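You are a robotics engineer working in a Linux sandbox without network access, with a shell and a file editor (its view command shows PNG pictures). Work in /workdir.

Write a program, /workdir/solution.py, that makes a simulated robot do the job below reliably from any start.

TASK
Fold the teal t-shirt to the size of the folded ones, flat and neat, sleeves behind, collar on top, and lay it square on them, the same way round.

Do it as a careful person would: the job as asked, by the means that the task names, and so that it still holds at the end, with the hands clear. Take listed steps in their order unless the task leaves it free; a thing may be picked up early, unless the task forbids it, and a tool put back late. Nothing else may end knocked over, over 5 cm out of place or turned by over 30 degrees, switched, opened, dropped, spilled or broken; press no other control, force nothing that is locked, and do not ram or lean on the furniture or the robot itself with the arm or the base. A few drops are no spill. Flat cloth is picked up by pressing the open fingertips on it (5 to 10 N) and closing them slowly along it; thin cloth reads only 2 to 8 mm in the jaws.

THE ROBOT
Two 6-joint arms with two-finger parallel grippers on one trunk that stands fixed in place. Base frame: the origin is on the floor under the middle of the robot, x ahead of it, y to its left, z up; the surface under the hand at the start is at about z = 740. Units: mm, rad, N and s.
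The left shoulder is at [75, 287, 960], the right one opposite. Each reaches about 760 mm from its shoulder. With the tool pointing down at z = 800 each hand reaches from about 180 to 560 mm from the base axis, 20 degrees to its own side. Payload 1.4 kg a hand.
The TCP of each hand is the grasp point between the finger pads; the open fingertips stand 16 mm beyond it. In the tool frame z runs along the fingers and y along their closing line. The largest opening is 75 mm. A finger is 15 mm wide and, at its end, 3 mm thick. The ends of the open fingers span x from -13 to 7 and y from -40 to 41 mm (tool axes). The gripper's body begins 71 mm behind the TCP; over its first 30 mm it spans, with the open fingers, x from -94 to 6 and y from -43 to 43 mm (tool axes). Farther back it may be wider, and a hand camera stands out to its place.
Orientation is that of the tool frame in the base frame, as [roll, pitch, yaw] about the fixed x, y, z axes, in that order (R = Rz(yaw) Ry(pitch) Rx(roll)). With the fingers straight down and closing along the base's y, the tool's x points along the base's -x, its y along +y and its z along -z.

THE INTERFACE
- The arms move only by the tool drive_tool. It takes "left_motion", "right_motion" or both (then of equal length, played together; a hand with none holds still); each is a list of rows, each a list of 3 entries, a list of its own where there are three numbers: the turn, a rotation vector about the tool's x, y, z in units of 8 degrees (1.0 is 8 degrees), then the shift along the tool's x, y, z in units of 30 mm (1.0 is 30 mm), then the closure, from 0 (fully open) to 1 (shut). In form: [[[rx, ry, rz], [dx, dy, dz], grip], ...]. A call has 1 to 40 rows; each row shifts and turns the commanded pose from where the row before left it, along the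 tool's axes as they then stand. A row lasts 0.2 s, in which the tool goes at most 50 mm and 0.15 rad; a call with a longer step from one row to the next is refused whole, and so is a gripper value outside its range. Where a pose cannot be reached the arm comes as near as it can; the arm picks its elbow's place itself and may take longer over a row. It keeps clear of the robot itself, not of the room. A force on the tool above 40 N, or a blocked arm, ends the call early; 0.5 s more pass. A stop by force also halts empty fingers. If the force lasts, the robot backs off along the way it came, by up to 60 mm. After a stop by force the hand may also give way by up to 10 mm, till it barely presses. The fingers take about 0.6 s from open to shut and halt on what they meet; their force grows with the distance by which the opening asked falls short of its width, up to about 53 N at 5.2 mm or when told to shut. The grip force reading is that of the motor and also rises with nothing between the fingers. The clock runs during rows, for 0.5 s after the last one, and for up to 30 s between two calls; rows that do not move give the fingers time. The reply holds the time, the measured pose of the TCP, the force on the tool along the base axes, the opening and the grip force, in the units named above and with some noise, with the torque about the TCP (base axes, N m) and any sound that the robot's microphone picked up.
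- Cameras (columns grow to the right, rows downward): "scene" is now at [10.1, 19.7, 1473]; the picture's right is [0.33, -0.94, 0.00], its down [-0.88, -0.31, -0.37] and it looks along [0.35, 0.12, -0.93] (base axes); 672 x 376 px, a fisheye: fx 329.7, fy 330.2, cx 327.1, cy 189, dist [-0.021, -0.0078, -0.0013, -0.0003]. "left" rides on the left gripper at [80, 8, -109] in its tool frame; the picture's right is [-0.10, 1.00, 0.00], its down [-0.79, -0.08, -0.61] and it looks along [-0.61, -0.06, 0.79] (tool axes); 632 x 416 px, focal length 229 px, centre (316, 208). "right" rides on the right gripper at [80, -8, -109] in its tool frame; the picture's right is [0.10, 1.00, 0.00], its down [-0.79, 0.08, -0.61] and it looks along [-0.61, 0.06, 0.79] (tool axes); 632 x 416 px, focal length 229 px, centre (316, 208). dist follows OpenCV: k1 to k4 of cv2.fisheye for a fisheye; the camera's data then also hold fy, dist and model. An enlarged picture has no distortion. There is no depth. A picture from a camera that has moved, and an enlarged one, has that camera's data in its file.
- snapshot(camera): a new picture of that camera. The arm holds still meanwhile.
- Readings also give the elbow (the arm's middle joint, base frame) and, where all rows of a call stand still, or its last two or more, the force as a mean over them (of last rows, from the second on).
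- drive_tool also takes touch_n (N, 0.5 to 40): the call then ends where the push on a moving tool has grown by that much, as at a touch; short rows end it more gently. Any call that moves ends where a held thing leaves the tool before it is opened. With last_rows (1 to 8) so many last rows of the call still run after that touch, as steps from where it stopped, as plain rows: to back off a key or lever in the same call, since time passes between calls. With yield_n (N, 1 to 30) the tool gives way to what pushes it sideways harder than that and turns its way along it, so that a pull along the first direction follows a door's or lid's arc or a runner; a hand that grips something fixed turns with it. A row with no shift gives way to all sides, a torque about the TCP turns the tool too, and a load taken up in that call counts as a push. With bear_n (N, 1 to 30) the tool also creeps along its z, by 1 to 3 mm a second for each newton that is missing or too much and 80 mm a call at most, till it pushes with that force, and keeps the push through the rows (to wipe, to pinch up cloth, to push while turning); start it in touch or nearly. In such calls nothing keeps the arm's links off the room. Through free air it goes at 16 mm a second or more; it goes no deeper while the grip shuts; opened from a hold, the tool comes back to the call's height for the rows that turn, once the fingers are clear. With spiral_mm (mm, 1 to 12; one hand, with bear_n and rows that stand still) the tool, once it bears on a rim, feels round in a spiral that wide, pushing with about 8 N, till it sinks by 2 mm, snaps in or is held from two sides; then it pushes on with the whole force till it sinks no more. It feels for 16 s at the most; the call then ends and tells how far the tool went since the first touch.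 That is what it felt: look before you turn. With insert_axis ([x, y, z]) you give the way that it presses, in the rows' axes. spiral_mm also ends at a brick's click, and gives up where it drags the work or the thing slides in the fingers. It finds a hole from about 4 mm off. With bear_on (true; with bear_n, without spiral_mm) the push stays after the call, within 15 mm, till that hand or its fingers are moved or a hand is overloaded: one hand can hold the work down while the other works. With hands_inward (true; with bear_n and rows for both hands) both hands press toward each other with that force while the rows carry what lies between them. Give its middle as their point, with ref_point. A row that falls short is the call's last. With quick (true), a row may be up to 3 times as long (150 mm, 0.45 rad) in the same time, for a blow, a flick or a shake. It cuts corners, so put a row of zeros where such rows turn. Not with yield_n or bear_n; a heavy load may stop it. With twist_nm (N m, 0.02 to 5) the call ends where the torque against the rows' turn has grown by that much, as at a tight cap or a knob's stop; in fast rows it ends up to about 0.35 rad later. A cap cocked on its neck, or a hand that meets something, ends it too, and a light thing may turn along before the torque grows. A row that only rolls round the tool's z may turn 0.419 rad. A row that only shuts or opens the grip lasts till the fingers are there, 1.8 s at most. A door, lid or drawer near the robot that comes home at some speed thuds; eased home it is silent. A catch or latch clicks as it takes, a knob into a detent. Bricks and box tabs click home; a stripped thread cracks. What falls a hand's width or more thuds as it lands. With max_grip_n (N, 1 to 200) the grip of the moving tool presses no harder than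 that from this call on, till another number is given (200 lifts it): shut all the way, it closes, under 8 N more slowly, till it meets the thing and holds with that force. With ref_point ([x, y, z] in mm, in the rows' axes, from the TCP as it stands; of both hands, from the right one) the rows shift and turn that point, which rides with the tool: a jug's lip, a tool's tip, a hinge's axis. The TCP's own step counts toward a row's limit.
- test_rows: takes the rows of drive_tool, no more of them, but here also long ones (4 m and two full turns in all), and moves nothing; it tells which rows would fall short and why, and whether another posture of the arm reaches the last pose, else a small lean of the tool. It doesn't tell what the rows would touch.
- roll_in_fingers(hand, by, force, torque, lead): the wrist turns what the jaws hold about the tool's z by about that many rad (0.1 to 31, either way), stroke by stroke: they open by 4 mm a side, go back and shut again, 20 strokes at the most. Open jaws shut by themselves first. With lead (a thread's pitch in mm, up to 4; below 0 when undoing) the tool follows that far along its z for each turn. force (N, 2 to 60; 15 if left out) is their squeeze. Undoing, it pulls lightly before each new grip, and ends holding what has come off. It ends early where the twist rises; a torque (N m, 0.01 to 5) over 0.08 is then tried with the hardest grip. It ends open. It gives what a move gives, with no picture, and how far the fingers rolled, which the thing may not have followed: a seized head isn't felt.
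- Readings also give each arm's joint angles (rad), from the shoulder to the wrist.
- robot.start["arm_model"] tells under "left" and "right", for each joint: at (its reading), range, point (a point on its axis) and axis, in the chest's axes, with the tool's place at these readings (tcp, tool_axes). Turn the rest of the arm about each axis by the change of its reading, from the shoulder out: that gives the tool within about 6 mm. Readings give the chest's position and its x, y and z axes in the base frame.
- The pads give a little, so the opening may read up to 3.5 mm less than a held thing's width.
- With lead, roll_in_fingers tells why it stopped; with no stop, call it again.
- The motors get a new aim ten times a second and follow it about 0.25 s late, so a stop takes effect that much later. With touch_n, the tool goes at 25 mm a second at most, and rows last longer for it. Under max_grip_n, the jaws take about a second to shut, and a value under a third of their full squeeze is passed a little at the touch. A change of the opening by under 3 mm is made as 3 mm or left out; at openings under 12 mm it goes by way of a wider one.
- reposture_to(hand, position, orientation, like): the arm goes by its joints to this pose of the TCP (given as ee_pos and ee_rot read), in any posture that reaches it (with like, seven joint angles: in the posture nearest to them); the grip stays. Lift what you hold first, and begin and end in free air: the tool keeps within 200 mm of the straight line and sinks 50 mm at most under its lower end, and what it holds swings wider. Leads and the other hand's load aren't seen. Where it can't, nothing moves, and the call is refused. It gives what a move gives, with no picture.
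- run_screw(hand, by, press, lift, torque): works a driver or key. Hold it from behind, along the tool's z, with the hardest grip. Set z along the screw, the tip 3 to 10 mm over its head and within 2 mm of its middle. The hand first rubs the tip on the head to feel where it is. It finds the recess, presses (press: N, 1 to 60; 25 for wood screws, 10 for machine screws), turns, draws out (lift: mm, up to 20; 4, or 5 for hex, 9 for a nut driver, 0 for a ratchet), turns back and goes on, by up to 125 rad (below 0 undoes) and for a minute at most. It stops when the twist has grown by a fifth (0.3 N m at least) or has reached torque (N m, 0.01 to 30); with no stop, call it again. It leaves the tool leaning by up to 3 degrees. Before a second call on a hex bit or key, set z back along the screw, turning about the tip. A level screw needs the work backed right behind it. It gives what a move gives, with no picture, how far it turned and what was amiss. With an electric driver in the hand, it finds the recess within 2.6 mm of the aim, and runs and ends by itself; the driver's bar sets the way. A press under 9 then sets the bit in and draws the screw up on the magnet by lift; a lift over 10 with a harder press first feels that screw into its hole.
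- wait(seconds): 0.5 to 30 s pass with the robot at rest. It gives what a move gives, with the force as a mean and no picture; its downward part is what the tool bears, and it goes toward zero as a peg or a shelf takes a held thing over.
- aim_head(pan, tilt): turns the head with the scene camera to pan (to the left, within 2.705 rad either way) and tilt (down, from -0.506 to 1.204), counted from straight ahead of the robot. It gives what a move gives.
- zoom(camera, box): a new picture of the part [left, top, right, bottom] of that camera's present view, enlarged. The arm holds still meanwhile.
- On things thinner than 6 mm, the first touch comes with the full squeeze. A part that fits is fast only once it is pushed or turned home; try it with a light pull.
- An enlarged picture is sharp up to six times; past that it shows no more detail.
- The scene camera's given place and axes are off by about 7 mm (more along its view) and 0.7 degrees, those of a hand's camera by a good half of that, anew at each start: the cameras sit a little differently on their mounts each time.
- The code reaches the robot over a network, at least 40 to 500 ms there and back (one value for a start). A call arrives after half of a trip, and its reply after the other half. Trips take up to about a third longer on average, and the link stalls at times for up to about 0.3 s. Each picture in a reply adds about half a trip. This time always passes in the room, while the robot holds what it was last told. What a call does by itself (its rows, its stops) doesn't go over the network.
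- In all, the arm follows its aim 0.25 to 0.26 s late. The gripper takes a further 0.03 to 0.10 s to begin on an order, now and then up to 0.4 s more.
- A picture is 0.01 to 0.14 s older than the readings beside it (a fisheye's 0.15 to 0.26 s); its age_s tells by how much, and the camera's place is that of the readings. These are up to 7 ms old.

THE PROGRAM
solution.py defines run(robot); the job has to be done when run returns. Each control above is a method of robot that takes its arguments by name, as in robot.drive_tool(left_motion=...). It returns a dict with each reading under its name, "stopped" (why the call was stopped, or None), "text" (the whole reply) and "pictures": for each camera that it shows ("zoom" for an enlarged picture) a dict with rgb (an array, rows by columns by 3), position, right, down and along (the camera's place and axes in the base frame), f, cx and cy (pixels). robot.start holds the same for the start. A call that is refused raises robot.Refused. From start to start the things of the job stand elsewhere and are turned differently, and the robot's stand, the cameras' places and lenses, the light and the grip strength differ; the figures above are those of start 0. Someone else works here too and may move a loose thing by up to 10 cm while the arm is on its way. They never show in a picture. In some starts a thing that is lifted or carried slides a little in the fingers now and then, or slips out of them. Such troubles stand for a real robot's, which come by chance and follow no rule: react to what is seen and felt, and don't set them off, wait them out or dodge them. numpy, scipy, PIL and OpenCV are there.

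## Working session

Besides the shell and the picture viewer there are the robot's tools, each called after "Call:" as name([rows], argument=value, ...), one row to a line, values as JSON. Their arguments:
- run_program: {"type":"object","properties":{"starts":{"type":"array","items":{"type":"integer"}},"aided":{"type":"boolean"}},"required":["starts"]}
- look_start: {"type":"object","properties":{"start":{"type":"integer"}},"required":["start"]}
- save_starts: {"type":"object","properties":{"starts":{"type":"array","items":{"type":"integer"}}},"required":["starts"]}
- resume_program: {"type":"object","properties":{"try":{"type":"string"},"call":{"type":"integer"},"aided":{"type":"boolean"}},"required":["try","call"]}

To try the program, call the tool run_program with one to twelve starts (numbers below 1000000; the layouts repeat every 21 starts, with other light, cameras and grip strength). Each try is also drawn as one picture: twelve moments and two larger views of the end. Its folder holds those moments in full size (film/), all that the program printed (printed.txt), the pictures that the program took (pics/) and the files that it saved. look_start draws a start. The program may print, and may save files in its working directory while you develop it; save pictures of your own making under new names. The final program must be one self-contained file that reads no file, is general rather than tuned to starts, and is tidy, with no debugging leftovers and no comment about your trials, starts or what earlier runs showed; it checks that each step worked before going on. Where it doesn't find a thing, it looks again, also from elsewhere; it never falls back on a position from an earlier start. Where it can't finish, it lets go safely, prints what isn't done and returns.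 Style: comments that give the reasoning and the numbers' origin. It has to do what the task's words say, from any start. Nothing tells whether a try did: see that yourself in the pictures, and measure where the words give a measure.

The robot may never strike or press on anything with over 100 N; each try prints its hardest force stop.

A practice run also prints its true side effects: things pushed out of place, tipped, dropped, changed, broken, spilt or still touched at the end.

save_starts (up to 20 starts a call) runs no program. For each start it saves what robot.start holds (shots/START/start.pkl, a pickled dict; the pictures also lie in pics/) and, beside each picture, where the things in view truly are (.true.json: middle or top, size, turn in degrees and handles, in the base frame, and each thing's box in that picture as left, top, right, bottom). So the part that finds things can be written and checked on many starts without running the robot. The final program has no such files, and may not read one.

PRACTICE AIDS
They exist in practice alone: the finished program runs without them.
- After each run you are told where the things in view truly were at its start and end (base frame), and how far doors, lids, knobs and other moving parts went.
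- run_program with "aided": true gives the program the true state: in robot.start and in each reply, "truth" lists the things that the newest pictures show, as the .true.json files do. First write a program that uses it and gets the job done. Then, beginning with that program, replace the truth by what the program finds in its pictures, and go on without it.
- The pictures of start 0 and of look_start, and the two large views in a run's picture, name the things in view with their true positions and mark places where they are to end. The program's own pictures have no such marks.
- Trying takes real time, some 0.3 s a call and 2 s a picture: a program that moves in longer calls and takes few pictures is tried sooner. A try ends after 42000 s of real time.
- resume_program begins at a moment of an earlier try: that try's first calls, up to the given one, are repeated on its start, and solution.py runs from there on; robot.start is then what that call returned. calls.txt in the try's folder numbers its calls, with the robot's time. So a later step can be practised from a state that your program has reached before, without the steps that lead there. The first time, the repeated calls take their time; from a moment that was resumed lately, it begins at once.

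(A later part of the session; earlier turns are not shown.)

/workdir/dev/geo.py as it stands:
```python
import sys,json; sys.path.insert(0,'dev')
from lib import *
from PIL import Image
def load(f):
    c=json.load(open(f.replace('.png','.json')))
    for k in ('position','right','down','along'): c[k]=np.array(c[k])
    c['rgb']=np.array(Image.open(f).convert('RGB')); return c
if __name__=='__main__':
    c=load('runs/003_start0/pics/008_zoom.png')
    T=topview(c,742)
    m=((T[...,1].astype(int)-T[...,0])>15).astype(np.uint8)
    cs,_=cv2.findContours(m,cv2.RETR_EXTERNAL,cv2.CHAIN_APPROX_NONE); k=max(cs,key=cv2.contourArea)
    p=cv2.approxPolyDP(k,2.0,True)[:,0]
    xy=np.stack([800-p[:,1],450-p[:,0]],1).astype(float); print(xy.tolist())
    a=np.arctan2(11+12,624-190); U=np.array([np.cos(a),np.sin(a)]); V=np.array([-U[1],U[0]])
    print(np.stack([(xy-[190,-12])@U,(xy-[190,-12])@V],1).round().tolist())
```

Call:
run_program(starts=[588,592,596,610,614,620,633,637,641,654,659,667], aided=true)

```text
start 588: the program ran to its end; ended at 197 s after 82 calls; force stops 0; side effects: guest pile was pushed out of place; picture: runs/035_start588/film.png
truly, at the start (base frame, mm): teal t-shirt middle [421.0, 0.0, 742.0], its own corners (two of the hem, then the upper outer ends) [[199.0, -178.0, 742.0], [181.0, 154.0, 742.0], [523.0, 258.0, 743.0], [549.0, -246.0, 743.0]], the middle of its top edge [624.0, 11.0, 742.0], 100% lying open; folded white t-shirt middle [336.0, -409.0, 771.0], turned -73.0 degrees; folded yellow t-shirt middle [346.0, -398.0, 750.0], turned -75.0 degrees
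truly, at the end (base frame, mm): teal t-shirt middle [323.0, -350.0, 797.0], its own corners (two of the hem, then the upper outer ends) [[407.0, -294.0, 784.0], [385.0, -367.0, 785.0], [370.0, -322.0, 784.0], [396.0, -384.0, 791.0]], the middle of its top edge [446.0, -342.0, 783.0], 29% lying open; folded white t-shirt middle [347.0, -341.0, 771.0], turned -84.0 degrees; folded yellow t-shirt middle [358.0, -333.0, 750.0], turned -87.0 degrees
real 2867 [3.8, 3.5, 4.1, 4.0, 6.8, 7.0]

start 592: the program ran to its end; ended at 197 s after 89 calls; force stops 0; side effects: guest pile was pushed out of place; picture: runs/035_start592/film.png
truly, at the start (base frame, mm): teal t-shirt middle [501.0, 118.0, 742.0], its own corners (two of the hem, then the upper outer ends) [[291.0, -75.0, 742.0], [252.0, 256.0, 742.0], [586.0, 382.0, 743.0], [644.0, -119.0, 743.0]], the middle of its top edge [702.0, 141.0, 742.0], 100% lying open; folded white t-shirt middle [415.0, -307.0, 771.0], turned -93.0 degrees; folded yellow t-shirt middle [425.0, -308.0, 750.0], turned -96.0 degrees
truly, at the end (base frame, mm): teal t-shirt middle [380.0, -265.0, 796.0], its own corners (two of the hem, then the upper outer ends) [[476.0, -173.0, 787.0], [482.0, -333.0, 783.0], [422.0, -257.0, 793.0], [441.0, -246.0, 812.0]], the middle of its top edge [485.0, -262.0, 783.0], 30% lying open; folded white t-shirt middle [413.0, -247.0, 771.0], turned -93.0 degrees; folded yellow t-shirt middle [423.0, -248.0, 750.0], turned -96.0 degrees
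real 2789 [3.4, 2.8, 1.9, 3.9, 4.2, 6.7]

start 596: the program ran to its end; ended at 205 s after 90 calls; force stops 0; side effects: guest pile was pushed out of place; picture: runs/035_start596/film.png
truly, at the start (base frame, mm): teal t-shirt middle [521.0, 51.0, 742.0], its own corners (two of the hem, then the upper outer ends) [[299.0, -128.0, 742.0], [281.0, 205.0, 742.0], [623.0, 309.0, 743.0], [649.0, -195.0, 743.0]], the middle of its top edge [724.0, 61.0, 742.0], 100% lying open; folded white t-shirt middle [478.0, -333.0, 771.0], turned -72.0 degrees; folded yellow t-shirt middle [487.0, -322.0, 750.0], turned -75.0 degrees
truly, at the end (base frame, mm): teal t-shirt middle [466.0, -252.0, 798.0], its own corners (two of the hem, then the upper outer ends) [[563.0, -177.0, 783.0], [551.0, -253.0, 785.0], [502.0, -221.0, 799.0], [529.0, -222.0, 811.0]], the middle of its top edge [567.0, -249.0, 786.0], 27% lying open
real 2853 [3.1, 2.4, 2.2, 3.8, 4.1, 6.7]

start 610: the program ran to its end; ended at 197 s after 89 calls; force stops 0; side effects: guest pile was pushed out of place; picture: runs/035_start610/film.png
truly, at the start (base frame, mm): teal t-shirt middle [421.0, 50.0, 742.0], its own corners (two of the hem, then the upper outer ends) [[199.0, -128.0, 742.0], [181.0, 204.0, 742.0], [523.0, 308.0, 743.0], [549.0, -196.0, 743.0]], the middle of its top edge [624.0, 61.0, 742.0], 100% lying open; folded white t-shirt middle [288.0, -291.0, 771.0], turned -93.0 degrees; folded yellow t-shirt middle [298.0, -290.0, 750.0], turned -95.0 degrees
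truly, at the end (base frame, mm): teal t-shirt middle [335.0, -294.0, 797.0], its own corners (two of the hem, then the upper outer ends) [[438.0, -228.0, 783.0], [398.0, -294.0, 793.0], [386.0, -271.0, 788.0], [406.0, -301.0, 800.0]], the middle of its top edge [450.0, -306.0, 783.0], 29% lying open; folded white t-shirt middle [345.0, -290.0, 771.0], turned -92.0 degrees; folded yellow t-shirt middle [354.0, -288.0, 750.0], turned -94.0 degrees
real 2891 [2.2, 2.9, 3.1, 3.8, 6.7, 7.0]

start 614: the program ran to its end; ended at 208 s after 95 calls; force stops 0; side effects: guest pile was pushed out of place; picture: runs/035_start614/film.png
truly, at the start (base frame, mm): teal t-shirt middle [421.0, -50.0, 742.0], its own corners (two of the hem, then the upper outer ends) [[199.0, -228.0, 742.0], [181.0, 104.0, 742.0], [523.0, 208.0, 743.0], [549.0, -296.0, 743.0]], the middle of its top edge [624.0, -39.0, 742.0], 100% lying open; folded white t-shirt middle [306.0, -453.0, 771.0], turned -75.0 degrees; folded yellow t-shirt middle [316.0, -441.0, 750.0], turned -78.0 degrees
truly, at the end (base frame, mm): teal t-shirt middle [330.0, -331.0, 800.0], its own corners (two of the hem, then the upper outer ends) [[399.0, -280.0, 783.0], [396.0, -317.0, 790.0], [352.0, -289.0, 808.0], [418.0, -339.0, 790.0]], the middle of its top edge [442.0, -324.0, 783.0], 27% lying open; folded white t-shirt middle [342.0, -331.0, 771.0], turned -83.0 degrees; folded yellow t-shirt middle [353.0, -322.0, 750.0], turned -85.0 degrees
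real 2898 [3.3, 2.7, 3.0, 1.8, 6.9, 6.3]

start 620: the program ran to its end; ended at 166 s after 83 calls; force stops 0; side effects: none; picture: runs/035_start620/film.png
truly, at the start (base frame, mm): teal t-shirt middle [451.0, 48.0, 742.0], its own corners (two of the hem, then the upper outer ends) [[217.0, -115.0, 742.0], [222.0, 218.0, 742.0], [569.0, 299.0, 743.0], [562.0, -206.0, 743.0]], the middle of its top edge [654.0, 45.0, 742.0], 100% lying open; folded white t-shirt middle [337.0, -369.0, 771.0], turned -98.0 degrees; folded yellow t-shirt middle [347.0, -373.0, 750.0], turned -101.0 degrees
truly, at the end (base frame, mm): teal t-shirt middle [334.0, -339.0, 795.0], its own corners (two of the hem, then the upper outer ends) [[442.0, -328.0, 787.0], [412.0, -375.0, 793.0], [399.0, -294.0, 799.0], [344.0, -406.0, 798.0]], the middle of its top edge [441.0, -362.0, 783.0], 26% lying open; folded white t-shirt middle [346.0, -324.0, 771.0], turned -94.0 degrees; folded yellow t-shirt middle [356.0, -326.0, 750.0], turned -97.0 degrees
real 2710 [2.4, 2.9, 4.2, 3.7, 6.6, 6.6]

start 633: the program ran to its end; ended at 134 s after 61 calls; force stops 0; side effects: none; picture: runs/035_start633/film.png
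truly, at the start (base frame, mm): teal t-shirt middle [448.0, -11.0, 742.0], its own corners (two of the hem, then the upper outer ends) [[225.0, -189.0, 742.0], [208.0, 144.0, 742.0], [550.0, 247.0, 743.0], [576.0, -257.0, 743.0]], the middle of its top edge [651.0, 0.0, 742.0], 100% lying open; folded white t-shirt middle [410.0, -454.0, 771.0], turned -76.0 degrees; folded yellow t-shirt middle [420.0, -441.0, 750.0], turned -79.0 degrees
truly, at the end (base frame, mm): teal t-shirt middle [469.0, 122.0, 749.0], its own corners (two of the hem, then the upper outer ends) [[506.0, 292.0, 759.0], [521.0, 282.0, 757.0], [389.0, 102.0, 754.0], [445.0, 29.0, 763.0]], the middle of its top edge [355.0, -2.0, 742.0], 45% lying open; folded white t-shirt middle [410.0, -454.0, 771.0], turned -76.0 degrees; folded yellow t-shirt middle [420.0, -441.0, 750.0], turned -79.0 degrees
real 2216 [3.2, 2.3, 2.3, 3.6]

start 637: the program ran to its end; ended at 124 s after 57 calls; force stops 0; side effects: guest tee is still touched; picture: runs/035_start637/film.png
truly, at the start (base frame, mm): teal t-shirt middle [527.0, 132.0, 742.0], its own corners (two of the hem, then the upper outer ends) [[305.0, -46.0, 742.0], [287.0, 286.0, 742.0], [629.0, 390.0, 743.0], [655.0, -114.0, 743.0]], the middle of its top edge [730.0, 143.0, 742.0], 100% lying open; folded white t-shirt middle [458.0, -290.0, 771.0], turned -103.0 degrees; folded yellow t-shirt middle [468.0, -291.0, 750.0], turned -105.0 degrees
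truly, at the end (base frame, mm): teal t-shirt middle [445.0, 155.0, 744.0], its own corners (two of the hem, then the upper outer ends) [[220.0, 191.0, 755.0], [259.0, 331.0, 742.0], [619.0, 319.0, 742.0], [559.0, 166.0, 759.0]], the middle of its top edge [623.0, 52.0, 742.0], 73% lying open
TROUBLE no hold
real 1793 [4.1, 2.6, 0.0, 0.0, 0.0]

start 641: the program ran to its end; ended at 153 s after 61 calls; force stops 0; side effects: none; picture: runs/035_start641/film.png
truly, at the start (base frame, mm): teal t-shirt middle [451.0, 48.0, 742.0], its own corners (two of the hem, then the upper outer ends) [[217.0, -115.0, 742.0], [222.0, 218.0, 742.0], [569.0, 299.0, 743.0], [562.0, -206.0, 743.0]], the middle of its top edge [654.0, 45.0, 742.0], 100% lying open; folded white t-shirt middle [337.0, -369.0, 771.0], turned -98.0 degrees; folded yellow t-shirt middle [347.0, -373.0, 750.0], turned -101.0 degrees
truly, at the end (base frame, mm): teal t-shirt middle [472.0, 96.0, 747.0], its own corners (two of the hem, then the upper outer ends) [[579.0, 276.0, 756.0], [605.0, 262.0, 758.0], [355.0, 43.0, 755.0], [458.0, -18.0, 753.0]], the middle of its top edge [352.0, -54.0, 742.0], 48% lying open; folded white t-shirt middle [337.0, -369.0, 771.0], turned -98.0 degrees; folded yellow t-shirt middle [347.0, -373.0, 750.0], turned -101.0 degrees
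real 2414 [3.2, 2.9, 3.6, 2.9]

start 654: the program ran to its end; ended at 135 s after 61 calls; force stops 0; side effects: guest tee is still touched; picture: runs/035_start654/film.png
truly, at the start (base frame, mm): teal t-shirt middle [448.0, -11.0, 742.0], its own corners (two of the hem, then the upper outer ends) [[225.0, -189.0, 742.0], [208.0, 144.0, 742.0], [550.0, 247.0, 743.0], [576.0, -257.0, 743.0]], the middle of its top edge [651.0, 0.0, 742.0], 100% lying open; folded white t-shirt middle [410.0, -454.0, 771.0], turned -76.0 degrees; folded yellow t-shirt middle [420.0, -441.0, 750.0], turned -79.0 degrees
truly, at the end (base frame, mm): teal t-shirt middle [347.0, -21.0, 808.0], its own corners (two of the hem, then the upper outer ends) [[222.0, -23.0, 758.0], [213.0, -7.0, 755.0], [365.0, -69.0, 879.0], [331.0, 7.0, 851.0]], the middle of its top edge [421.0, -19.0, 915.0], 25% lying open; folded white t-shirt middle [410.0, -454.0, 771.0], turned -76.0 degrees; folded yellow t-shirt middle [420.0, -441.0, 750.0], turned -79.0 degrees
TROUBLE a move was cut short shoulders
real 2309 [3.8, 3.5, 2.8, 3.8, 3.5, 2.4]

start 659: the program ran to its end; ended at 171 s after 67 calls; force stops 0; side effects: guest tee is still touched; picture: runs/035_start659/film.png
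truly, at the start (base frame, mm): teal t-shirt middle [521.0, 51.0, 742.0], its own corners (two of the hem, then the upper outer ends) [[299.0, -128.0, 742.0], [281.0, 205.0, 742.0], [623.0, 309.0, 743.0], [649.0, -195.0, 743.0]], the middle of its top edge [724.0, 61.0, 742.0], 100% lying open; folded white t-shirt middle [478.0, -333.0, 771.0], turned -72.0 degrees; folded yellow t-shirt middle [487.0, -322.0, 750.0], turned -75.0 degrees
truly, at the end (base frame, mm): teal t-shirt middle [404.0, 17.0, 823.0], its own corners (two of the hem, then the upper outer ends) [[294.0, -40.0, 752.0], [285.0, -2.0, 757.0], [409.0, -22.0, 926.0], [408.0, 85.0, 896.0]], the middle of its top edge [484.0, 27.0, 901.0], 26% lying open; folded white t-shirt middle [478.0, -333.0, 771.0], turned -72.0 degrees; folded yellow t-shirt middle [487.0, -322.0, 750.0], turned -75.0 degrees
TROUBLE a move was cut short shoulders
real 2568 [2.1, 3.8, 3.1, 3.1, 3.1, 2.8]

start 667: the program ran to its end; ended at 145 s after 63 calls; force stops 0; side effects: guest tee is still touched; picture: runs/035_start667/film.png
truly, at the start (base frame, mm): teal t-shirt middle [471.0, 0.0, 742.0], its own corners (two of the hem, then the upper outer ends) [[249.0, -178.0, 742.0], [231.0, 154.0, 742.0], [573.0, 258.0, 743.0], [599.0, -246.0, 743.0]], the middle of its top edge [674.0, 11.0, 742.0], 100% lying open; folded white t-shirt middle [381.0, -400.0, 771.0], turned -85.0 degrees; folded yellow t-shirt middle [393.0, -392.0, 750.0], turned -87.0 degrees
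truly, at the end (base frame, mm): teal t-shirt middle [430.0, 2.0, 756.0], its own corners (two of the hem, then the upper outer ends) [[219.0, -37.0, 755.0], [216.0, 11.0, 753.0], [515.0, -55.0, 782.0], [511.0, 71.0, 780.0]], the middle of its top edge [603.0, 8.0, 781.0], 46% lying open; folded yellow t-shirt middle [393.0, -392.0, 750.0], turned -87.0 degrees; folded white t-shirt middle [381.0, -400.0, 771.0], turned -85.0 degrees
TROUBLE a move was cut short shoulders
real 2248 [3.2, 3.8, 2.2, 3.2, 3.8, 4.1]
```

```bash
cd /workdir && cat dev/stage.py && for s in 588 592 596 610 614 620; do echo == $s; grep -E "VAR|strip|apart|laid|packet|TRUE|roll|PINCH|inside|pinched" runs/035_start$s/log.txt | cut -c1-330; done
```

```text
import sys,glob,os,re; sys.path.insert(0,'dev')
from geo import load,project
import numpy as np, cv2
# usage: stage.py run cols scale tags z half : crops of the zooms that the log marks 'PIC tag n'
run,cols,sc=sys.argv[1],int(sys.argv[2]),float(sys.argv[3]); tags=sys.argv[4].split(','); z=float(sys.argv[5]); hx,hy=eval(sys.argv[6])
ims=[]
for d in sorted(glob.glob(f'runs/{run}*'),key=lambda d:(d[5:8],int(d.split('start')[1]))):
    fs=sorted(glob.glob(d+'/pics/*zoom.png')); names=re.findall(r'PIC (\S+)',open(d+'/log.txt').read())
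    for t in tags:
        t,_,i=t.partition(':'); ks=[k for k,n in enumerate(names) if n==t and k<len(fs)]
        if not ks or (i not in ('','*') and not -len(ks)<=int(i)<len(ks)): continue
        for w in (ks if i=='*' else [ks[int(i or -1)]]):
            c=load(fs[w])
            def tv(x0,x1,y0,y1,sc):
                X,Y=np.meshgrid(np.arange(x1,x0,-1/sc),np.arange(y1,y0,-1/sc),indexing='ij')
                uv=project(c,np.stack([X,Y,X*0+z],-1)).astype(np.float32)
                return cv2.remap(c['rgb'],uv[...,0],uv[...,1],cv2.INTER_LINEAR),X,Y
            im,X,Y=tv(150,800,-750,500,.3); m=im[...,1].astype(int)+im[...,2]>2.4*im[...,0]+10
            if not m.any(): continue
            x,y=round(np.percentile(X[m],[1,99]).mean()),round(np.percentile(Y[m],[1,99]).mean()); g=np.percentile(im[m][:,1],70)
            im=tv(x-hx,x+hx,y-hy,y+hy,sc)[0][:int(2*hx*sc)-1,:int(2*hy*sc)-1]; im=np.ascontiguousarray((255*(im/255.)**(np.log(.55)/np.log(g/255))).astype(np.uint8))
            cv2.putText(im,d[5:].replace('start','')+' '+t+os.path.basename(fs[w])[:3],(3,14),0,.45,(255,0,0),1); ims.append(im)
while len(ims)%cols: ims.append(ims[0]*0)
S=np.vstack([np.hstack(ims[i:i+cols]) for i in range(0,len(ims),cols)]); cv2.imwrite('pics/sheet.png',S[...,::-1]); print(S.shape)
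== 588
VAR 0
  TRUE white [ 336. -409.] 17 yellow (array([12.8,  7.6]), 15) teal [200.9 366.3] neck [398.2 317.4] own [-63. 261.] [ 16. 584.] [374. 583.] [251.  94.] corners [ 16. 584.] [-63. 261.] [251.  94.] [374. 583.] top 748.0 open 1.0
[11 t=31] PINCH | l 227,-157,747 a9,-8,-2 e0,0,0 r0,0,0 F1,1,10 w3.8
[17 t=48] PINCH | r 518,-221,743 a3,-0,1 e0,0,0 r0,0,0 F2,1,9 w3.5
[33 t=92] PINCH | l 235,-87,749 a1,-7,0 e0,0,0 r0,0,0 F-0,2,8 w4.1
[41 t=114] PINCH | r 585,-85,745 a2,23,2 e0,0,0 r0,0,0 F-0,1,10 w4.0
PIC strip
roll u -17 408 v -93:70 -97:68 -95:70 -95:70 -79:64
  TRUE white [ 336. -409.] 17 yellow (array([12.8,  7.6]), 15) teal [182.1 332.3] neck [372.  276.3] own [  4. 457.] [-50. 379.] [307. 371.] [272. 236.] corners [ 17. 476.] [-64. 321.] [340. 195.] [390. 348.] top 783.0 open 0.5
  TRUE white [ 347. -342.] 6 yellow (array([11.9,  7.8]), 3) teal [ 97.4 295.4] neck [294.5 276.7] own [-101.  384.] [-140.  297.] [213. 358.] [204. 218.] corners [-92. 405.] [-142.  237.] [278. 191.] [298. 351.] top 783.0 open 0.5
  strip [188.5 -34.1   0. ] 0.2 u -2 424 v -78:87 -83:82 -83:83 -83:83 -82:81 sun [[292.8  -2.2]]
[66 t=167] PINCH | l 382,12,757 a-91,38,2 e0,0,0 r0,0,0 F-3,2,12 w6.8 | r 375,-70,746 a-88,-19,1 e0,0,0 r0,0,0 F2,-1,11 w7.0
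  apart 113 offset 5
IN pinched neck [210.   3.  -5.] hem [-140.   55.   -5.] [-164.  -46.   -5.] sleeves [118.  70.  -6.] [129. -68.  -1.]
[75 t=186] laid | l 241,-281,809 a-83,53,10 e1,2,-26 r3,-0,-0 F1,-6,0 w6.6 | r 249,-396,814 a-83,-35,9 e-10,0,27 r-2,3,-2 F-0,3,4 w6.7
IN laid neck [200. -20. -28.] hem [165.  31. -27.] [136. -39. -25.] sleeves [126.   7. -26.] [146. -57. -19.]
PIC laid
  laid top 110.0 bottom -109.0 far [-98.  90.] mid [-98.  83.] near [-93.   3.] sun []
PIC packet
  packet top 110.0 bottom -129.0 far [-99.  90.] mid [-99.  81.] near [-95.  87.] sun [[ -9. -17.]]
  TRUE white [ 347. -341.] 6 yellow (array([11.8,  6.8]), 3) teal [-24.8  -6.4] neck [ 98.4 -11.3] own [65. 40.] [ 35. -30.] [25. 16.] [ 44. -48.] corners [-108.   81.] [-132.  -81.] [  90. -104.] [92. 85.] top 819.0 open 0.29
== 592
VAR 0
  TRUE white [ 415. -307.] -3 yellow (array([10. , -0.5]), -6) teal [ 63.6 428.9] neck [263.2 462.4] own [-136.  225.] [-192.  554.] [135. 697.] [219. 200.] corners [-192.  554.] [-136.  225.] [219. 200.] [135. 697.] top 749.0 open 1.0
[18 t=38] PINCH | l 264,-65,748 a6,-2,1 e0,0,0 r0,0,0 F0,2,9 w3.4
[26 t=55] PINCH | r 578,-112,755 a7,17,2 e0,0,0 r0,0,0 F-4,-0,9 w2.8
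[42 t=89] PINCH | l 263,-13,752 a6,-4,0 e0,0,0 r0,0,0 F-0,3,10 w1.9
[48 t=108] PINCH | r 610,25,751 a8,39,1 e0,0,0 r0,0,0 F-5,-2,9 w3.9
PIC strip
roll u 3 453 v -100:83 -99:93 -98:93 -96:95 -93:92
  TRUE white [ 415. -307.] -3 yellow (array([10. , -0.5]), -6) teal [  4.8 289.7] neck [197.2 326.8] own [-213.  305.] [-219.  252.] [124. 358.] [ 96. 258.] corners [-223.  367.] [-212.  189.] [201. 221.] [204. 373.] top 773.0 open 0.53
  TRUE white [ 413. -247.] -3 yellow (array([10. , -0.5]), -6) teal [ 10.  229.8] neck [202.3 267. ] own [-208.  245.] [-214.  192.] [130. 298.] [101. 199.] corners [-217.  307.] [-207.  129.] [206. 161.] [209. 313.] top 773.0 open 0.53
  strip [221.4 -25.8   0. ] 0.9 u -6 444 v -94:90 -95:97 -96:95 -95:96 -92:92 sun [[310.6  -3.3]]
[73 t=160] PINCH | l 432,29,746 a-91,38,2 e0,0,0 r0,0,0 F1,2,12 w4.2 | r 433,-85,761 a-89,-17,1 e0,0,0 r0,0,0 F1,0,12 w6.7
  apart 137 offset -1
IN pinched neck [172.  26.  -5.] hem [-182.   40.   -5.] [-188.  -24.   -5.] sleeves [106.  63.  -6.] [ 68. -32.  -2.]
[82 t=178] laid | l 334,-192,813 a-93,54,10 e-3,6,-22 r4,0,1 F0,-2,-0 w4.1 | r 325,-334,810 a-93,-34,10 e-8,-5,10 r-4,2,-0 F-1,2,1 w6.4
IN laid neck [155.  10. -28.] hem [140.  99. -24.] [155. -61. -27.] sleeves [ 92.  11. -18.] [111.  25.   1.]
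PIC laid
  laid top 92.0 bottom -105.0 far [-122.   67.] mid [-123.   91.] near [-120.   24.] sun []
PIC packet
  packet top 92.0 bottom -142.0 far [-124.  102.] mid [-125.  100.] near [-121.   91.] sun [[-30. -27.]]
  TRUE white [ 413. -247.] -3 yellow (array([10. , -0.5]), -6) teal [-32.  -19.7] neck [ 72.7 -11.2] own [59. 77.] [ 73. -82.] [ 10. -10.] [28.  2.] corners [-131.   71.] [-121. -115.] [  75. -113.] [50. 98.] top 821.0 open 0.3
== 596
VAR 0
  TRUE white [ 478. -333.] 18 yellow (array([12. ,  7.7]), 15) teal [159.6 351.9] neck [355.7 298.7] own [-107.  250.] [-21. 573.] [336. 566.] [205.  78.] corners [-21. 573.] [-107.  250.] [205.  78.] [336. 566.] top 748.0 open 1.0
[18 t=36] PINCH | l 296,-126,750 a4,-1,-0 e0,0,0 r0,0,0 F2,2,10 w3.1
[25 t=53] PINCH | r 613,-184,752 a5,24,1 e0,0,0 r0,0,0 F1,0,10 w2.4
[41 t=88] PINCH | l 294,-72,752 a7,-1,0 e0,0,0 r0,0,0 F2,-1,10 w2.2
[48 t=108] PINCH | r 642,-33,749 a9,37,1 e0,0,0 r0,0,0 F-6,-2,10 w3.8
PIC strip
roll u 4 456 v -101:62 -97:81 -95:91 -93:99 -89:101
  TRUE white [ 478. -333.] 18 yellow (array([12. ,  7.7]), 15) teal [104.7 289.8] neck [294.4 258.7] own [-104.  361.] [-116.  336.] [240. 309.] [190. 224.] corners [-88. 425.] [-133.  268.] [262. 155.] [303. 328.] top 769.0 open 0.51
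  TRUE white [ 478. -333.] 18 yellow None teal [104.7 289.8] neck [294.4 258.7] own [-104.  361.] [-116.  336.] [240. 309.] [190. 224.] corners [-88. 425.] [-133.  268.] [262. 155.] [303. 328.] top 769.0 open 0.51
  strip [264.9 -37.2   0. ] 3.8 u -6 443 v -86:77 -87:91 -94:95 -96:96 -97:92 sun [[306.2  -3.1]]
[74 t=172] PINCH | l 480,10,751 a-88,40,4 e0,0,0 r0,0,0 F-2,3,12 w4.1 | r 476,-72,755 a-85,-19,2 e0,0,0 r0,0,0 F0,-3,12 w6.7
  apart 135 offset -2
IN pinched neck [172.  23.  -5.] hem [-181.   27.   -5.] [-195.  -27.   -4.] sleeves [111.  57.  -6.] [ 81. -36.  -2.]
[83 t=190] laid | l 386,-174,812 a-85,54,10 e-3,2,-20 r3,1,-0 F2,-3,-2 w4.1 | r 399,-311,812 a-85,-34,10 e-5,-0,3 r-1,1,-1 F2,2,0 w6.2
IN laid neck [173. -23. -23.] hem [175.  50. -28.] [158. -25. -26.] sleeves [111.  11. -13.] [137.   7.   0.]
PIC laid
  laid top 110.0 bottom -95.0 far [-121.   80.] mid [-116.   83.] near [-118.   57.] sun [[-22. -43.]]
PIC packet
  packet top 109.0 bottom -120.0 far [-121.   86.] mid [-118.   85.] near [-126.   75.] sun [[-21. -43.]]
  TRUE white [ 478. -333.] 18 yellow None teal [13.6 80.7] neck [110.6  52.4] own [129. 122.] [94. 54.] [57. 99.] [83. 90.] corners [-48. 191.] [-103.   16.] [ 82. -36.] [124. 168.] top 823.0 open 0.27
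== 610
VAR 1
  TRUE white [ 288. -291.] -3 yellow (array([9.9, 1.5]), -5) teal [115.  347.5] neck [317.1 369.1] own [-97. 158.] [-133.  489.] [203. 610.] [256. 109.] corners [-133.  489.] [-97. 158.] [256. 109.] [203. 610.] top 748.0 open 1.0
[11 t=22] PINCH | l 226,-114,751 a2,-13,1 e0,0,0 r0,0,0 F3,-2,11 w2.2
[17 t=41] PINCH | r 530,-188,741 a2,-0,1 e0,0,0 r0,0,0 F3,2,8 w2.9
[34 t=78] PINCH | l 231,-52,753 a1,-11,1 e0,0,0 r0,0,0 F2,1,9 w3.1
[41 t=99] PINCH | r 583,-46,749 a2,19,1 e0,0,0 r0,0,0 F-6,-1,9 w3.8
PIC strip
roll u -12 425 v -94:88 -97:92 -99:84 -100:89 -98:84
  TRUE white [ 288. -291.] -3 yellow (array([9.9, 1.5]), -5) teal [117.6 277.5] neck [310.7 299.7] own [-102.  340.] [-107.  243.] [242. 334.] [228. 239.] corners [-93. 359.] [-100.  172.] [310. 194.] [296. 372.] top 783.0 open 0.53
  TRUE white [ 335. -289.] -5 yellow (array([ 9.1, -0.2]), -7) teal [ 61.2 275.4] neck [253.4 304.2] own [-160.  330.] [-162.  233.] [183. 336.] [173. 241.] corners [-152.  349.] [-153.  162.] [257. 198.] [236. 376.] top 783.0 open 0.53
  TRUE white [ 349. -290.] -4 yellow (array([9. , 0.6]), -6) teal [ 52.  274.3] neck [244.7 299.8] own [-169.  333.] [-172.  236.] [175. 333.] [163. 238.] corners [-160.  352.] [-164.  165.] [246. 194.] [229. 372.] top 783.0 open 0.53
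  strip [197.1 -23.6   0. ] -0.4 u -3 434 v -90:93 -92:96 -93:88 -94:95 -92:91 sun [[300.5  -3.6]]
[73 t=169] PINCH | l 400,15,752 a-92,38,2 e0,0,0 r0,0,0 F-2,3,13 w6.7 | r 397,-66,746 a-90,-18,1 e0,0,0 r0,0,0 F1,-1,12 w7.0
  apart 110 offset 1
IN pinched neck [197.  20.  -5.] hem [-160.   70.   -5.] [-168.  -28.   -5.] sleeves [135.  59.  -6.] [114. -34.  -2.]
[82 t=187] laid | l 259,-232,810 a-93,54,10 e6,4,-24 r3,-1,1 F2,-2,0 w6.5 | r 246,-345,809 a-93,-34,9 e-10,-7,10 r-4,2,-1 F-0,1,1 w6.7
IN laid neck [198.   6. -27.] hem [177.  83. -27.] [145.  12. -16.] sleeves [131.  33. -22.] [153.   7.  -8.]
PIC laid
  laid top 113.0 bottom -98.0 far [-98.  99.] mid [-99.  28.] near [-91.  12.] sun []
PIC packet
  packet top 113.0 bottom -120.0 far [-99. 100.] mid [-100.   99.] near [-99.  85.] sun [[ -2. -24.]]
  TRUE white [ 345. -290.] -2 yellow (array([8.9, 2.3]), -4) teal [-9.9 -4.3] neck [105.5 -12.3] own [91. 65.] [53. -2.] [40. 20.] [61. -9.] corners [-108.  -93.] [  92. -108.] [97. 91.] [-97.  82.] top 820.0 open 0.29
== 614
VAR 1
  TRUE white [ 306. -453.] 15 yellow (array([12.8,  9. ]), 12) teal [215.4 359.5] neck [414.3 317.6] own [-45. 245.] [ 23. 570.] [381. 582.] [275.  89.] corners [ 23. 570.] [-45. 245.] [275.  89.] [381. 582.] top 748.0 open 1.0
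[18 t=34] PINCH | l 257,-162,750 a13,-8,-3 e0,0,0 r0,0,0 F2,-1,8 w3.3
[25 t=54] PINCH | r 550,-197,747 a9,4,1 e0,0,0 r0,0,0 F-5,-1,9 w2.7
[41 t=92] PINCH | l 273,-98,750 a11,-4,-0 e0,0,0 r0,0,0 F2,-1,13 w3.0
[47 t=113] PINCH | r 625,-54,750 a12,31,1 e0,0,0 r0,0,0 F-3,0,11 w1.8
PIC strip
roll u -17 404 v -105:48 -100:69 -95:81 -92:95 -44:-29
  TRUE white [ 306. -453.] 15 yellow (array([12.8,  9. ]), 12) teal [195.4 381.4] neck [388.  354.7] own [ -5. 404.] [-29. 423.] [328. 413.] [304. 305.] corners [ -6. 468.] [-47. 345.] [362. 258.] [392. 435.] top 774.0 open 0.48
  TRUE white [ 329. -351.] 5 yellow (array([12.5,  4.9]), 3) teal [ 94.4 310. ] neck [288.7 317. ] own [-106.  297.] [-133.  312.] [220. 364.] [215. 253.] corners [-119.  360.] [-138.  232.] [280. 217.] [279. 397.] top 774.0 open 0.48
  TRUE white [ 342. -331.] 7 yellow (array([12. ,  7.6]), 5) teal [ 89.8 288.2] neck [284.3 288.5] own [-111.  283.] [-138.  298.] [217. 338.] [208. 227.] corners [-122.  345.] [-145.  218.] [272. 189.] [277. 369.] top 774.0 open 0.48
  strip [190.7 -51.5   0. ] 5.7 u -8 420 v -77:68 -82:86 -87:89 -94:91 -92:92 sun [[282.7  -0.2]]
[79 t=180] PINCH | l 372,8,756 a-86,37,1 e0,0,0 r0,0,0 F-0,2,13 w6.9 | r 381,-62,753 a-83,-19,1 e0,0,0 r0,0,0 F-1,-1,12 w6.3
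  apart 96 offset 6
IN pinched neck [192. -12.  -5.] hem [-152.  -11.    1.] [-178.   -2.   -5.] sleeves [127.  40.  -6.] [114. -70.  -2.]
[88 t=198] laid | l 250,-292,812 a-81,54,9 e9,3,-18 r2,-1,1 F2,1,3 w6.6 | r 257,-389,809 a-81,-34,9 e-6,-7,12 r-4,1,-1 F-1,1,1 w6.0
IN laid neck [190.   0. -27.] hem [150.  49. -27.] [144.  12. -19.] sleeves [102.  42.  -2.] [164. -13. -19.]
PIC laid
  laid top 116.0 bottom -102.0 far [-97. 101.] mid [-91.  94.] near [-87.   0.] sun []
PIC packet
  packet top 117.0 bottom -119.0 far [-97. 102.] mid [-91.  96.] near [-84.  85.] sun [[ -7. -16.]]
  TRUE white [ 342. -331.] 7 yellow (array([12. ,  7.6]), 5) teal [-11.9   1.5] neck [100.1  -5.2] own [63. 44.] [55.  7.] [15. 40.] [ 74. -17.] corners [-98.  73.] [-113.  -76.] [  82. -104.] [98. 92.] top 826.0 open 0.27
== 620
VAR 1
  TRUE white [ 337. -369.] -8 yellow (array([10.5, -2.6]), -11) teal [ 54.9 428.8] neck [256.3 454.1] own [-154.  235.] [-196.  565.] [137. 694.] [200. 193.] corners [-196.  565.] [-154.  235.] [200. 193.] [137. 694.] top 748.0 open 1.0
[10 t=18] PINCH | l 255,-102,750 a-1,-12,1 e0,0,0 r0,0,0 F3,-0,10 w2.4
[18 t=32] PINCH | r 547,-191,748 a-1,4,1 e0,0,0 r0,0,0 F4,2,10 w2.9
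[34 t=70] PINCH | l 254,-54,751 a0,-12,1 e0,0,0 r0,0,0 F-0,0,9 w4.2
[42 t=90] PINCH | r 610,-48,750 a0,27,3 e0,0,0 r0,0,0 F-5,-2,10 w3.7
PIC strip
roll u -10 423 v -89:76 -89:72 -95:72 -100:65 -102:62
  TRUE white [ 337. -369.] -8 yellow (array([10.5, -2.6]), -11) teal [ 37.1 346.5] neck [229.4 372.5] own [-186.  369.] [-187.  318.] [157. 433.] [151. 292.] corners [-175.  236.] [239. 283.] [215. 442.] [-186.  405.] top 776.0 open 0.47
  TRUE white [ 346. -324.] -4 yellow (array([10.1, -1.3]), -7) teal [ 55.4 297.6] neck [249.  310.1] own [-166.  335.] [-170.  285.] [181. 376.] [165. 235.] corners [-163.  202.] [252. 220.] [239. 381.] [-163.  372.] top 776.0 open 0.47
  strip [204.2 -25.    0. ] -2.0 u -2 430 v -84:83 -80:81 -82:85 -83:81 -83:81 sun [[297.1  -4.2]]
[67 t=140] PINCH | l 401,-3,752 a-94,38,1 e0,0,0 r0,0,0 F0,4,13 w6.6 | r 398,-55,753 a-89,-21,1 e0,0,0 r0,0,0 F-3,-1,11 w6.6
  apart 85 offset 3
IN pinched neck [187.   1.  -5.] hem [-161.   44.   -5.] [-171.   -1.   -5.] sleeves [120.  67.  -5.] [100. -68.   1.]
[76 t=157] laid | l 262,-278,819 a-94,56,11 e3,-16,-3 r-3,-2,-1 F1,-8,2 w6.4 | r 252,-360,813 a-94,-35,9 e-7,2,24 r-1,2,-2 F3,5,2 w6.6
IN laid neck [190. -27. -30.] hem [187.  10. -25.] [160. -38. -22.] sleeves [138.  40. -16.] [ 97. -80. -18.]
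PIC laid
  laid top 129.0 bottom -93.0 far [-114.   38.] mid [-113.   46.] near [-97.  15.] sun []
PIC packet
  packet top 128.0 bottom -112.0 far [-116.   60.] mid [-112.   81.] near [-91.  90.] sun [[-10. -16.]]
  TRUE white [ 346. -324.] -4 yellow (array([10.1, -1.3]), -7) teal [-10.9 -15.8] neck [ 97.4 -31.3] own [96.  3.] [ 69. -46.] [51. 34.] [  4. -82.] corners [-118.  -69.] [  80. -120.] [114.  42.] [-82.  87.] top 818.0 open 0.26
```

```bash
cd /workdir && python3 dev/stage.py 035 6 0.8 packet 795 '(190,190)'
```

```text
(303, 1818, 3)
```

```bash
cd /workdir && python3 dev/stage.py 035 3 1.3 packet 795 '(190,190)'
```

```text
(986, 1479, 3)
```

View /workdir/pics/sheet.png

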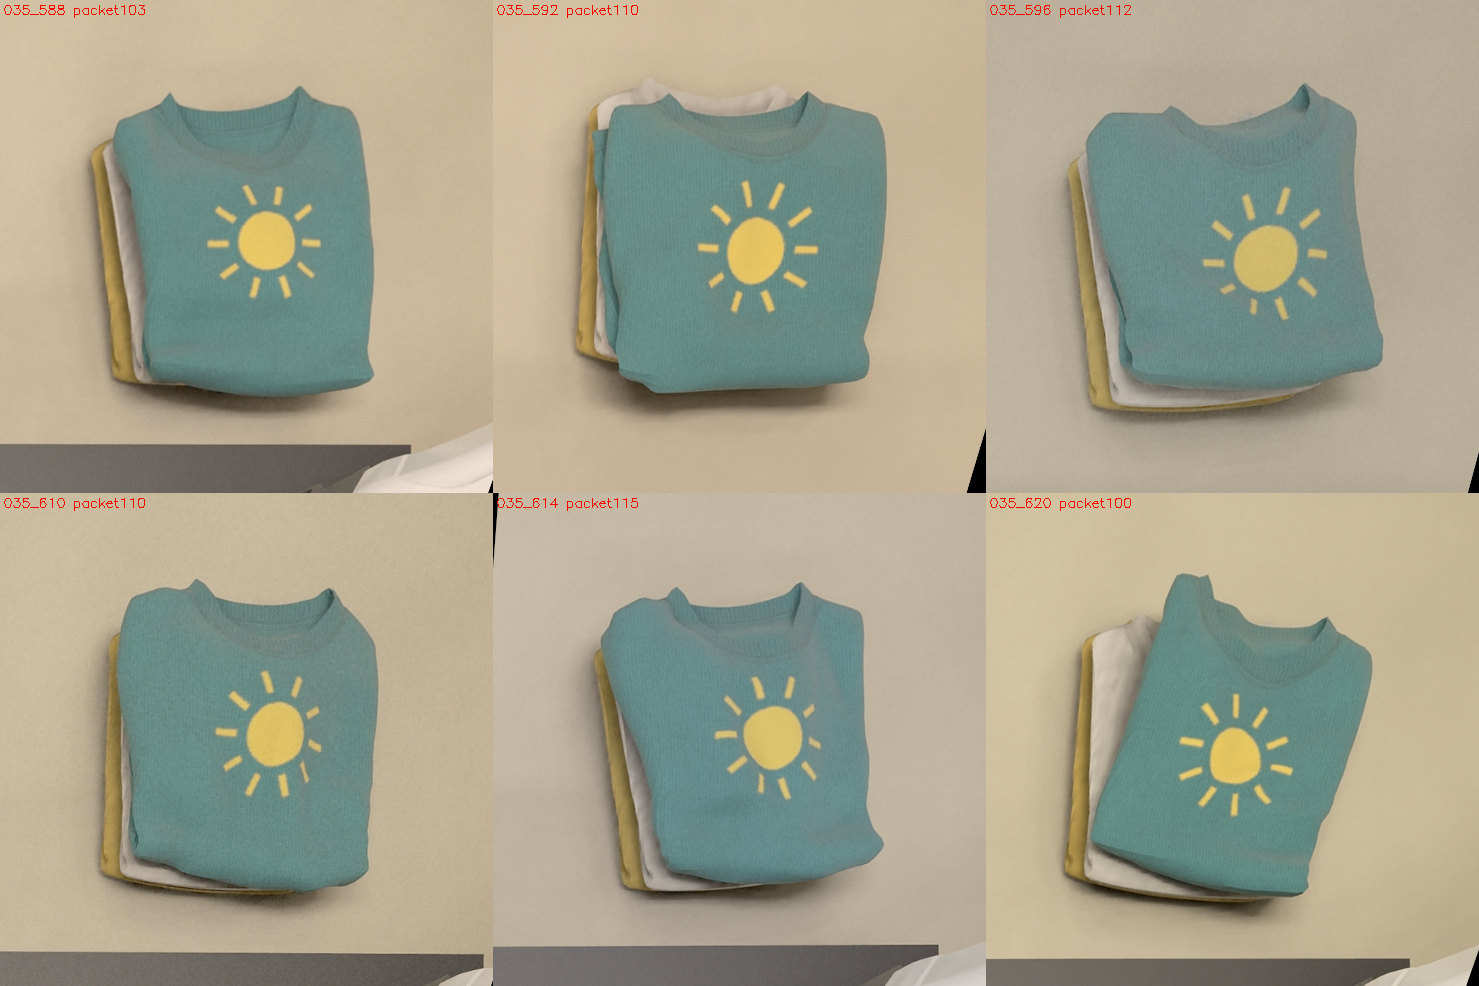

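```bash
cd /workdir && python3 dev/stage.py 035_start6[3-6] 5 0.55 strip,spun 747 '(300,300)'; for s in 654 659 667 637; do echo == $s; tail -12 runs/035_start$s/log.txt | cut -c1-300; done
```

```text
(658, 1645, 3)
== 654
   reg d[13.9  4.8 -0.9] r[ 2.3 -1.6  0.2] miss 0.20 n161 sd[5.2 1.4 2.8][1.  1.8 1.2] sun[]
   reg d[10.4 -4.1  1.2] r[-3.6 -2.1  1.4] miss 0.23 n154 sd[5.2 1.  3.6][1.  2.  1.1] sun[]
   landed left [ 0.3 -1.3  5.4] [-0.9 25.8 -0.2] [-0.6 26.6 -0.1]
   landed right [1.6 3.4 1.6] [-0.6 21.8  0.7] [-0.4 21.5  0. ]
[59 t=130] PINCH | l 611,44,750 a-2,27,-2 e0,0,0 r0,0,0 F-5,1,8 w3.5 | r 606,-105,748 a-1,22,3 e0,0,0 r0,0,0 F-2,0,9 w2.4
   crept [ 8.8 -9.4 -1.3] [3.7 6.7 0.9]
   track shoulders [-2.9 -0.2 -9.6] [-3.2  0.4 -4.5]
[61 t=135] shoulders | l 396,50,915 a-0,37,2 e163,1,121 r2,-42,-1 F1,0,-2 w3.5 | r 408,-102,918 a-0,40,-1 e178,-1,129 r-2,-45,0 F-1,0,-2 w2.4
    ! right hand out of reach, approached as far as the arm can: row 2 (row 2: the arm would meet the other arm; short by 14.0 mm and 0.052 rad)
    ! the left forearm leant on something, up to 7 N
TROUBLE a move was cut short shoulders
real 2309 [3.8, 3.5, 2.8, 3.8, 3.5, 2.4]
== 659
[63 t=160] pinch | l 651,113,746 a5,30,-3 e8,-7,0 r-1,-2,-1 F2,-1,12 w5.9 | r 698,-23,749 a5,47,2 e41,9,3 r3,-7,-2 F2,1,7 w7.0
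    ! right hand out of reach, approached as far as the arm can: row 11 (row 11: the arm is stretched; short by 0.0 mm and 0.0 rad)
[64 t=163] pinch | l 652,113,746 a5,30,-3 e0,-1,-0 r0,0,-0 F-4,0,9 w3.1 | r 682,-28,741 a5,43,1 e-16,-6,-8 r-1,4,1 F-3,-0,14 w2.8
    ! right hand out of reach, approached as far as the arm can: row 7 (row 7: the arm is stretched; short by 0.0 mm and 0.0 rad)
[65 t=165] PINCH | l 652,113,745 a5,30,-3 e0,0,0 r0,0,0 F-4,0,11 w3.1 | r 687,-26,743 a5,44,2 e0,0,0 r0,0,0 F-2,-0,10 w2.8
   crept [ 8.2 -7.4 -0.3] [29.5  5.  -2.8]
   track shoulders [ -3.6   2.  -10.2] [-2.2 -1.  -5.2]
[67 t=171] shoulders | l 444,94,920 a6,39,2 e188,25,126 r7,-43,-1 F2,1,-2 w3.1 | r 460,-48,923 a7,37,-2 e188,16,133 r3,-42,1 F-2,-2,-2 w2.8
    ! right hand out of reach, approached as far as the arm can: row 1 (row 1: the arm would meet the other arm; short by 4.0 mm and 0.017 rad)
    ! the left forearm leant on something, up to 8 N
TROUBLE a move was cut short shoulders
real 2568 [2.1, 3.8, 3.1, 3.1, 3.1, 2.8]
== 667
PIC strip
u -3 433 v -98:79 -98:79 -97:76 -98:67 -97:59
   reg d[-1.7  3.5 -0.9] r[-0.1 -1.   1.7] miss 0.11 n163 sd[4.8 1.5 2.8][1.2 1.5 1.2] sun[]
   reg d[ 3.2  6.3 -1.2] r[-1.4  0.2 -1.2] miss 0.13 n152 sd[4.8 1.3 3.2][1.1 1.7 1.1] sun[]
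   landed left [ 3.6 -0.8 -2.5] [ 2.4 23.4 -0.3] [ 2.6 23.6 -0.1]
   landed right [10.6  5.6 -2.8] [ 2.8 24.8  0.9] [ 2.7 23.2  0. ]
[62 t=143] PINCH | l 595,75,743 a2,25,-2 e0,0,0 r0,0,0 F2,-1,10 w3.8 | r 608,-44,743 a3,26,3 e0,0,0 r0,0,0 F-5,-1,10 w4.1
   crept [ 7.7 -8.  -0.4] [ 6.3  8.4 -0. ]
[63 t=145] shoulders | l 567,79,786 a2,26,2 e160,13,-133 r1,18,-1 F4,-2,-1 w3.8 | r 574,-50,800 a3,28,-1 e161,3,-125 r-2,16,0 F6,3,-0 w3.8
    ! left hand out of reach, approached as far as the arm can: row 5 (row 5: the arm would meet the other arm; short by 13.0 mm and 0.017 rad)
TROUBLE a move was cut short shoulders
real 2248 [3.2, 3.8, 2.2, 3.2, 3.8, 4.1]
== 637
[40 t=95] PINCH | r 278,213,743 a-18,-5,14 e0,0,0 r0,0,0 F-2,-6,8 w0.0
   crept [ 0.5  4.  -5.8]
   reg d[-12.6 -39.2   3.2] r[1.2 0.9 5.7] miss 0.20 n153 sd[1.  2.  1.9][0.7 0.4 0.5] sun[]
   landed right [0.6 6.1 5.7] [-23.6  -6.6  16.1] [-22.5  -5.2  15. ]
[48 t=108] PINCH | r 278,210,744 a-24,-7,17 e0,0,0 r0,0,0 F1,1,10 w0.0
   crept [ 0.4  7.1 -5.8]
   reg d[ -8.4 -60.1   1.9] r[-4.5  3.3 10. ] miss 0.29 n206 sd[1.2 2.9 3.1][1.3 0.8 0.5] sun[]
   landed right [0.4 9.5 5.3] [-21.   -9.6  12.9] [-19.9  -7.8  11.3]
[56 t=122] PINCH | r 279,212,742 a-21,-10,14 e0,0,0 r0,0,0 F2,1,13 w0.0
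   crept [ 1.9 10.  -7.1]
TROUBLE no hold
real 1793 [4.1, 2.6, 0.0, 0.0, 0.0]
```

View /workdir/pics/sheet.png

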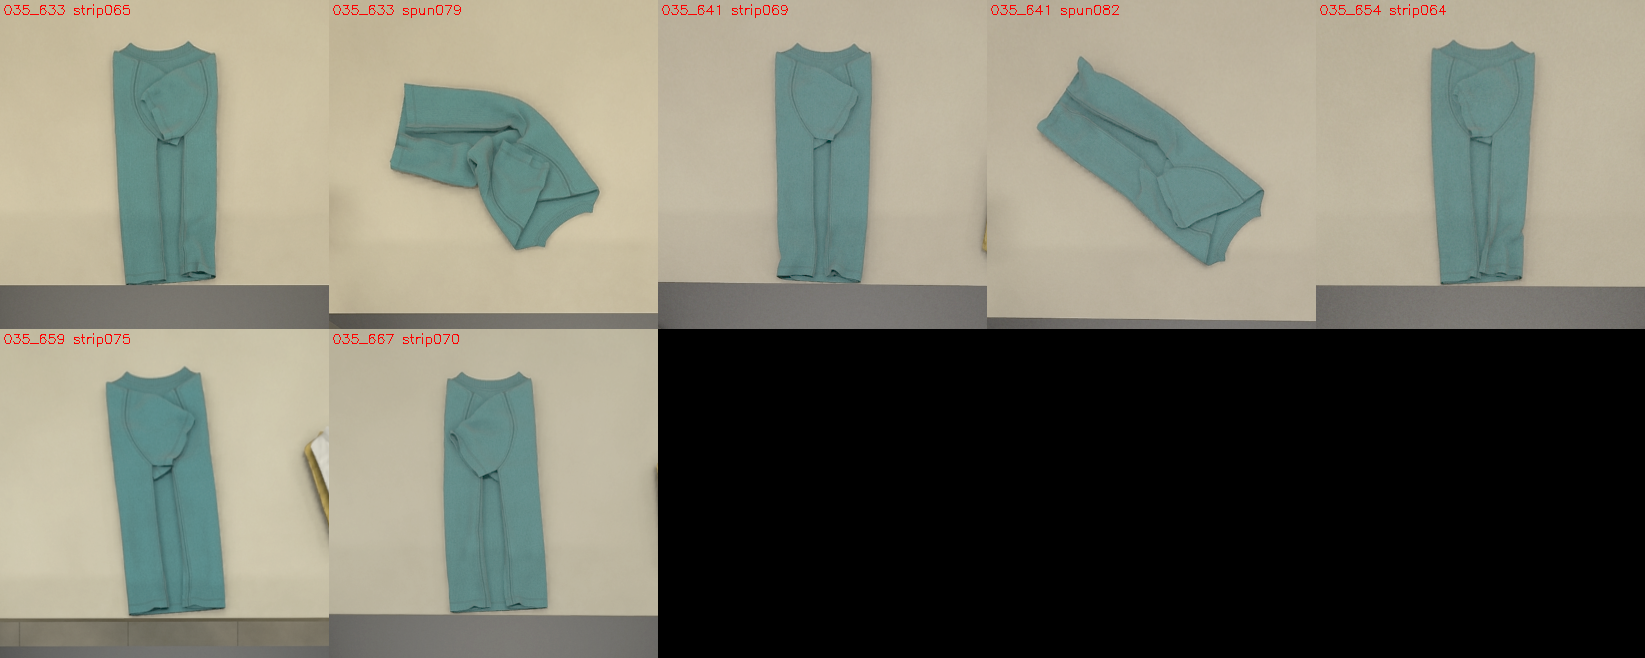

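```bash
cd /workdir
python3 dev/stage.py 035 3 1.3 laid 795 '(190,190)'; cat dev/resume.py; tail -22 runs/035_start592/calls.txt | cut -c1-150
```

```text
(986, 1479, 3)


def restore(robot, folder, n):
    import re
    j = Job(robot); a = j.arms
    log = open(f'/workdir/runs/{folder}/log.txt').read()
    line = re.search(rf'\[{n} t=\d+\] PINCH.*', log); before = log[:line.start()]
    for h in HANDS:
        m = re.search(rf'\| {h[0]} ([-\d,]+) a([-\d,]+)', line.group(0))
        tip, R = a.reading(h)
        a.bias[h] = (np.array(eval(m[1])) - tip, attitude(*eval(m[2])) @ R.T); a.opening[h] = 0.
    m = re.findall(r'  pile \[(.*?)\] (\S+)', before)[-1]
    j.pile = Frame([float(x) for x in m[0].split()], float(m[1]))
    j.scene = a.call('snapshot', camera='scene')['pictures']['scene']
    return j


def view(j, tag):
    a = j.arms; print('PIC', tag); a.show(tag)
    mid = (a.actual('left')[0] + a.actual('right')[0]) / 2
    uv = project(j.scene, [mid + (x, y, z) for x in (-70, 70) for y in (-150, 150) for z in (10, -250)])
    a.call('zoom', camera='scene', box=[int(k) for k in (*np.maximum(uv.min(0), 0), *np.minimum(uv.max(0), [671, 375]))])


def inside(j, tag):
    a = j.arms
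    T = {t['name']: t for t in (lambda T: T['things'] if isinstance(T, dict) else T)(a.call('snapshot', camera='scene').get('truth') or [])}.get('teal t-shirt')
    if not T: return
    L, R = a.actual('left')[0], a.actual('right')[0]; mid = (L + R) / 2
    f = Frame(mid, np.degrees(np.arctan2(R[0] - L[0], L[1] - R[1])))
    g = lambda p: np.array([*f.local(np.array(p)), p[2] - mid[2]]).round()
    print('IN', tag, 'neck', g(T['neck']), 'hem', *map(g, T['own_corners'][:2]), 'sleeves', *map(g, T['own_corners'][2:]))
68 148.7 s snapshot
69 150.1 s drive_tool
70 150.9 s drive_tool
71 151.8 s drive_tool
72 153.6 s drive_tool
73 159.7 s drive_tool
74 159.8 s snapshot
75 163.9 s drive_tool
76 164.0 s zoom
77 164.3 s snapshot
78 167.2 s drive_tool
79 170.5 s drive_tool
80 173.5 s drive_tool
81 176.7 s drive_tool
82 177.8 s drive_tool
83 177.9 s snapshot
84 178.1 s zoom
85 189.2 s drive_tool
86 191.0 s drive_tool
87 195.9 s drive_tool
88 196.0 s zoom
89 196.4 s snapshot
```

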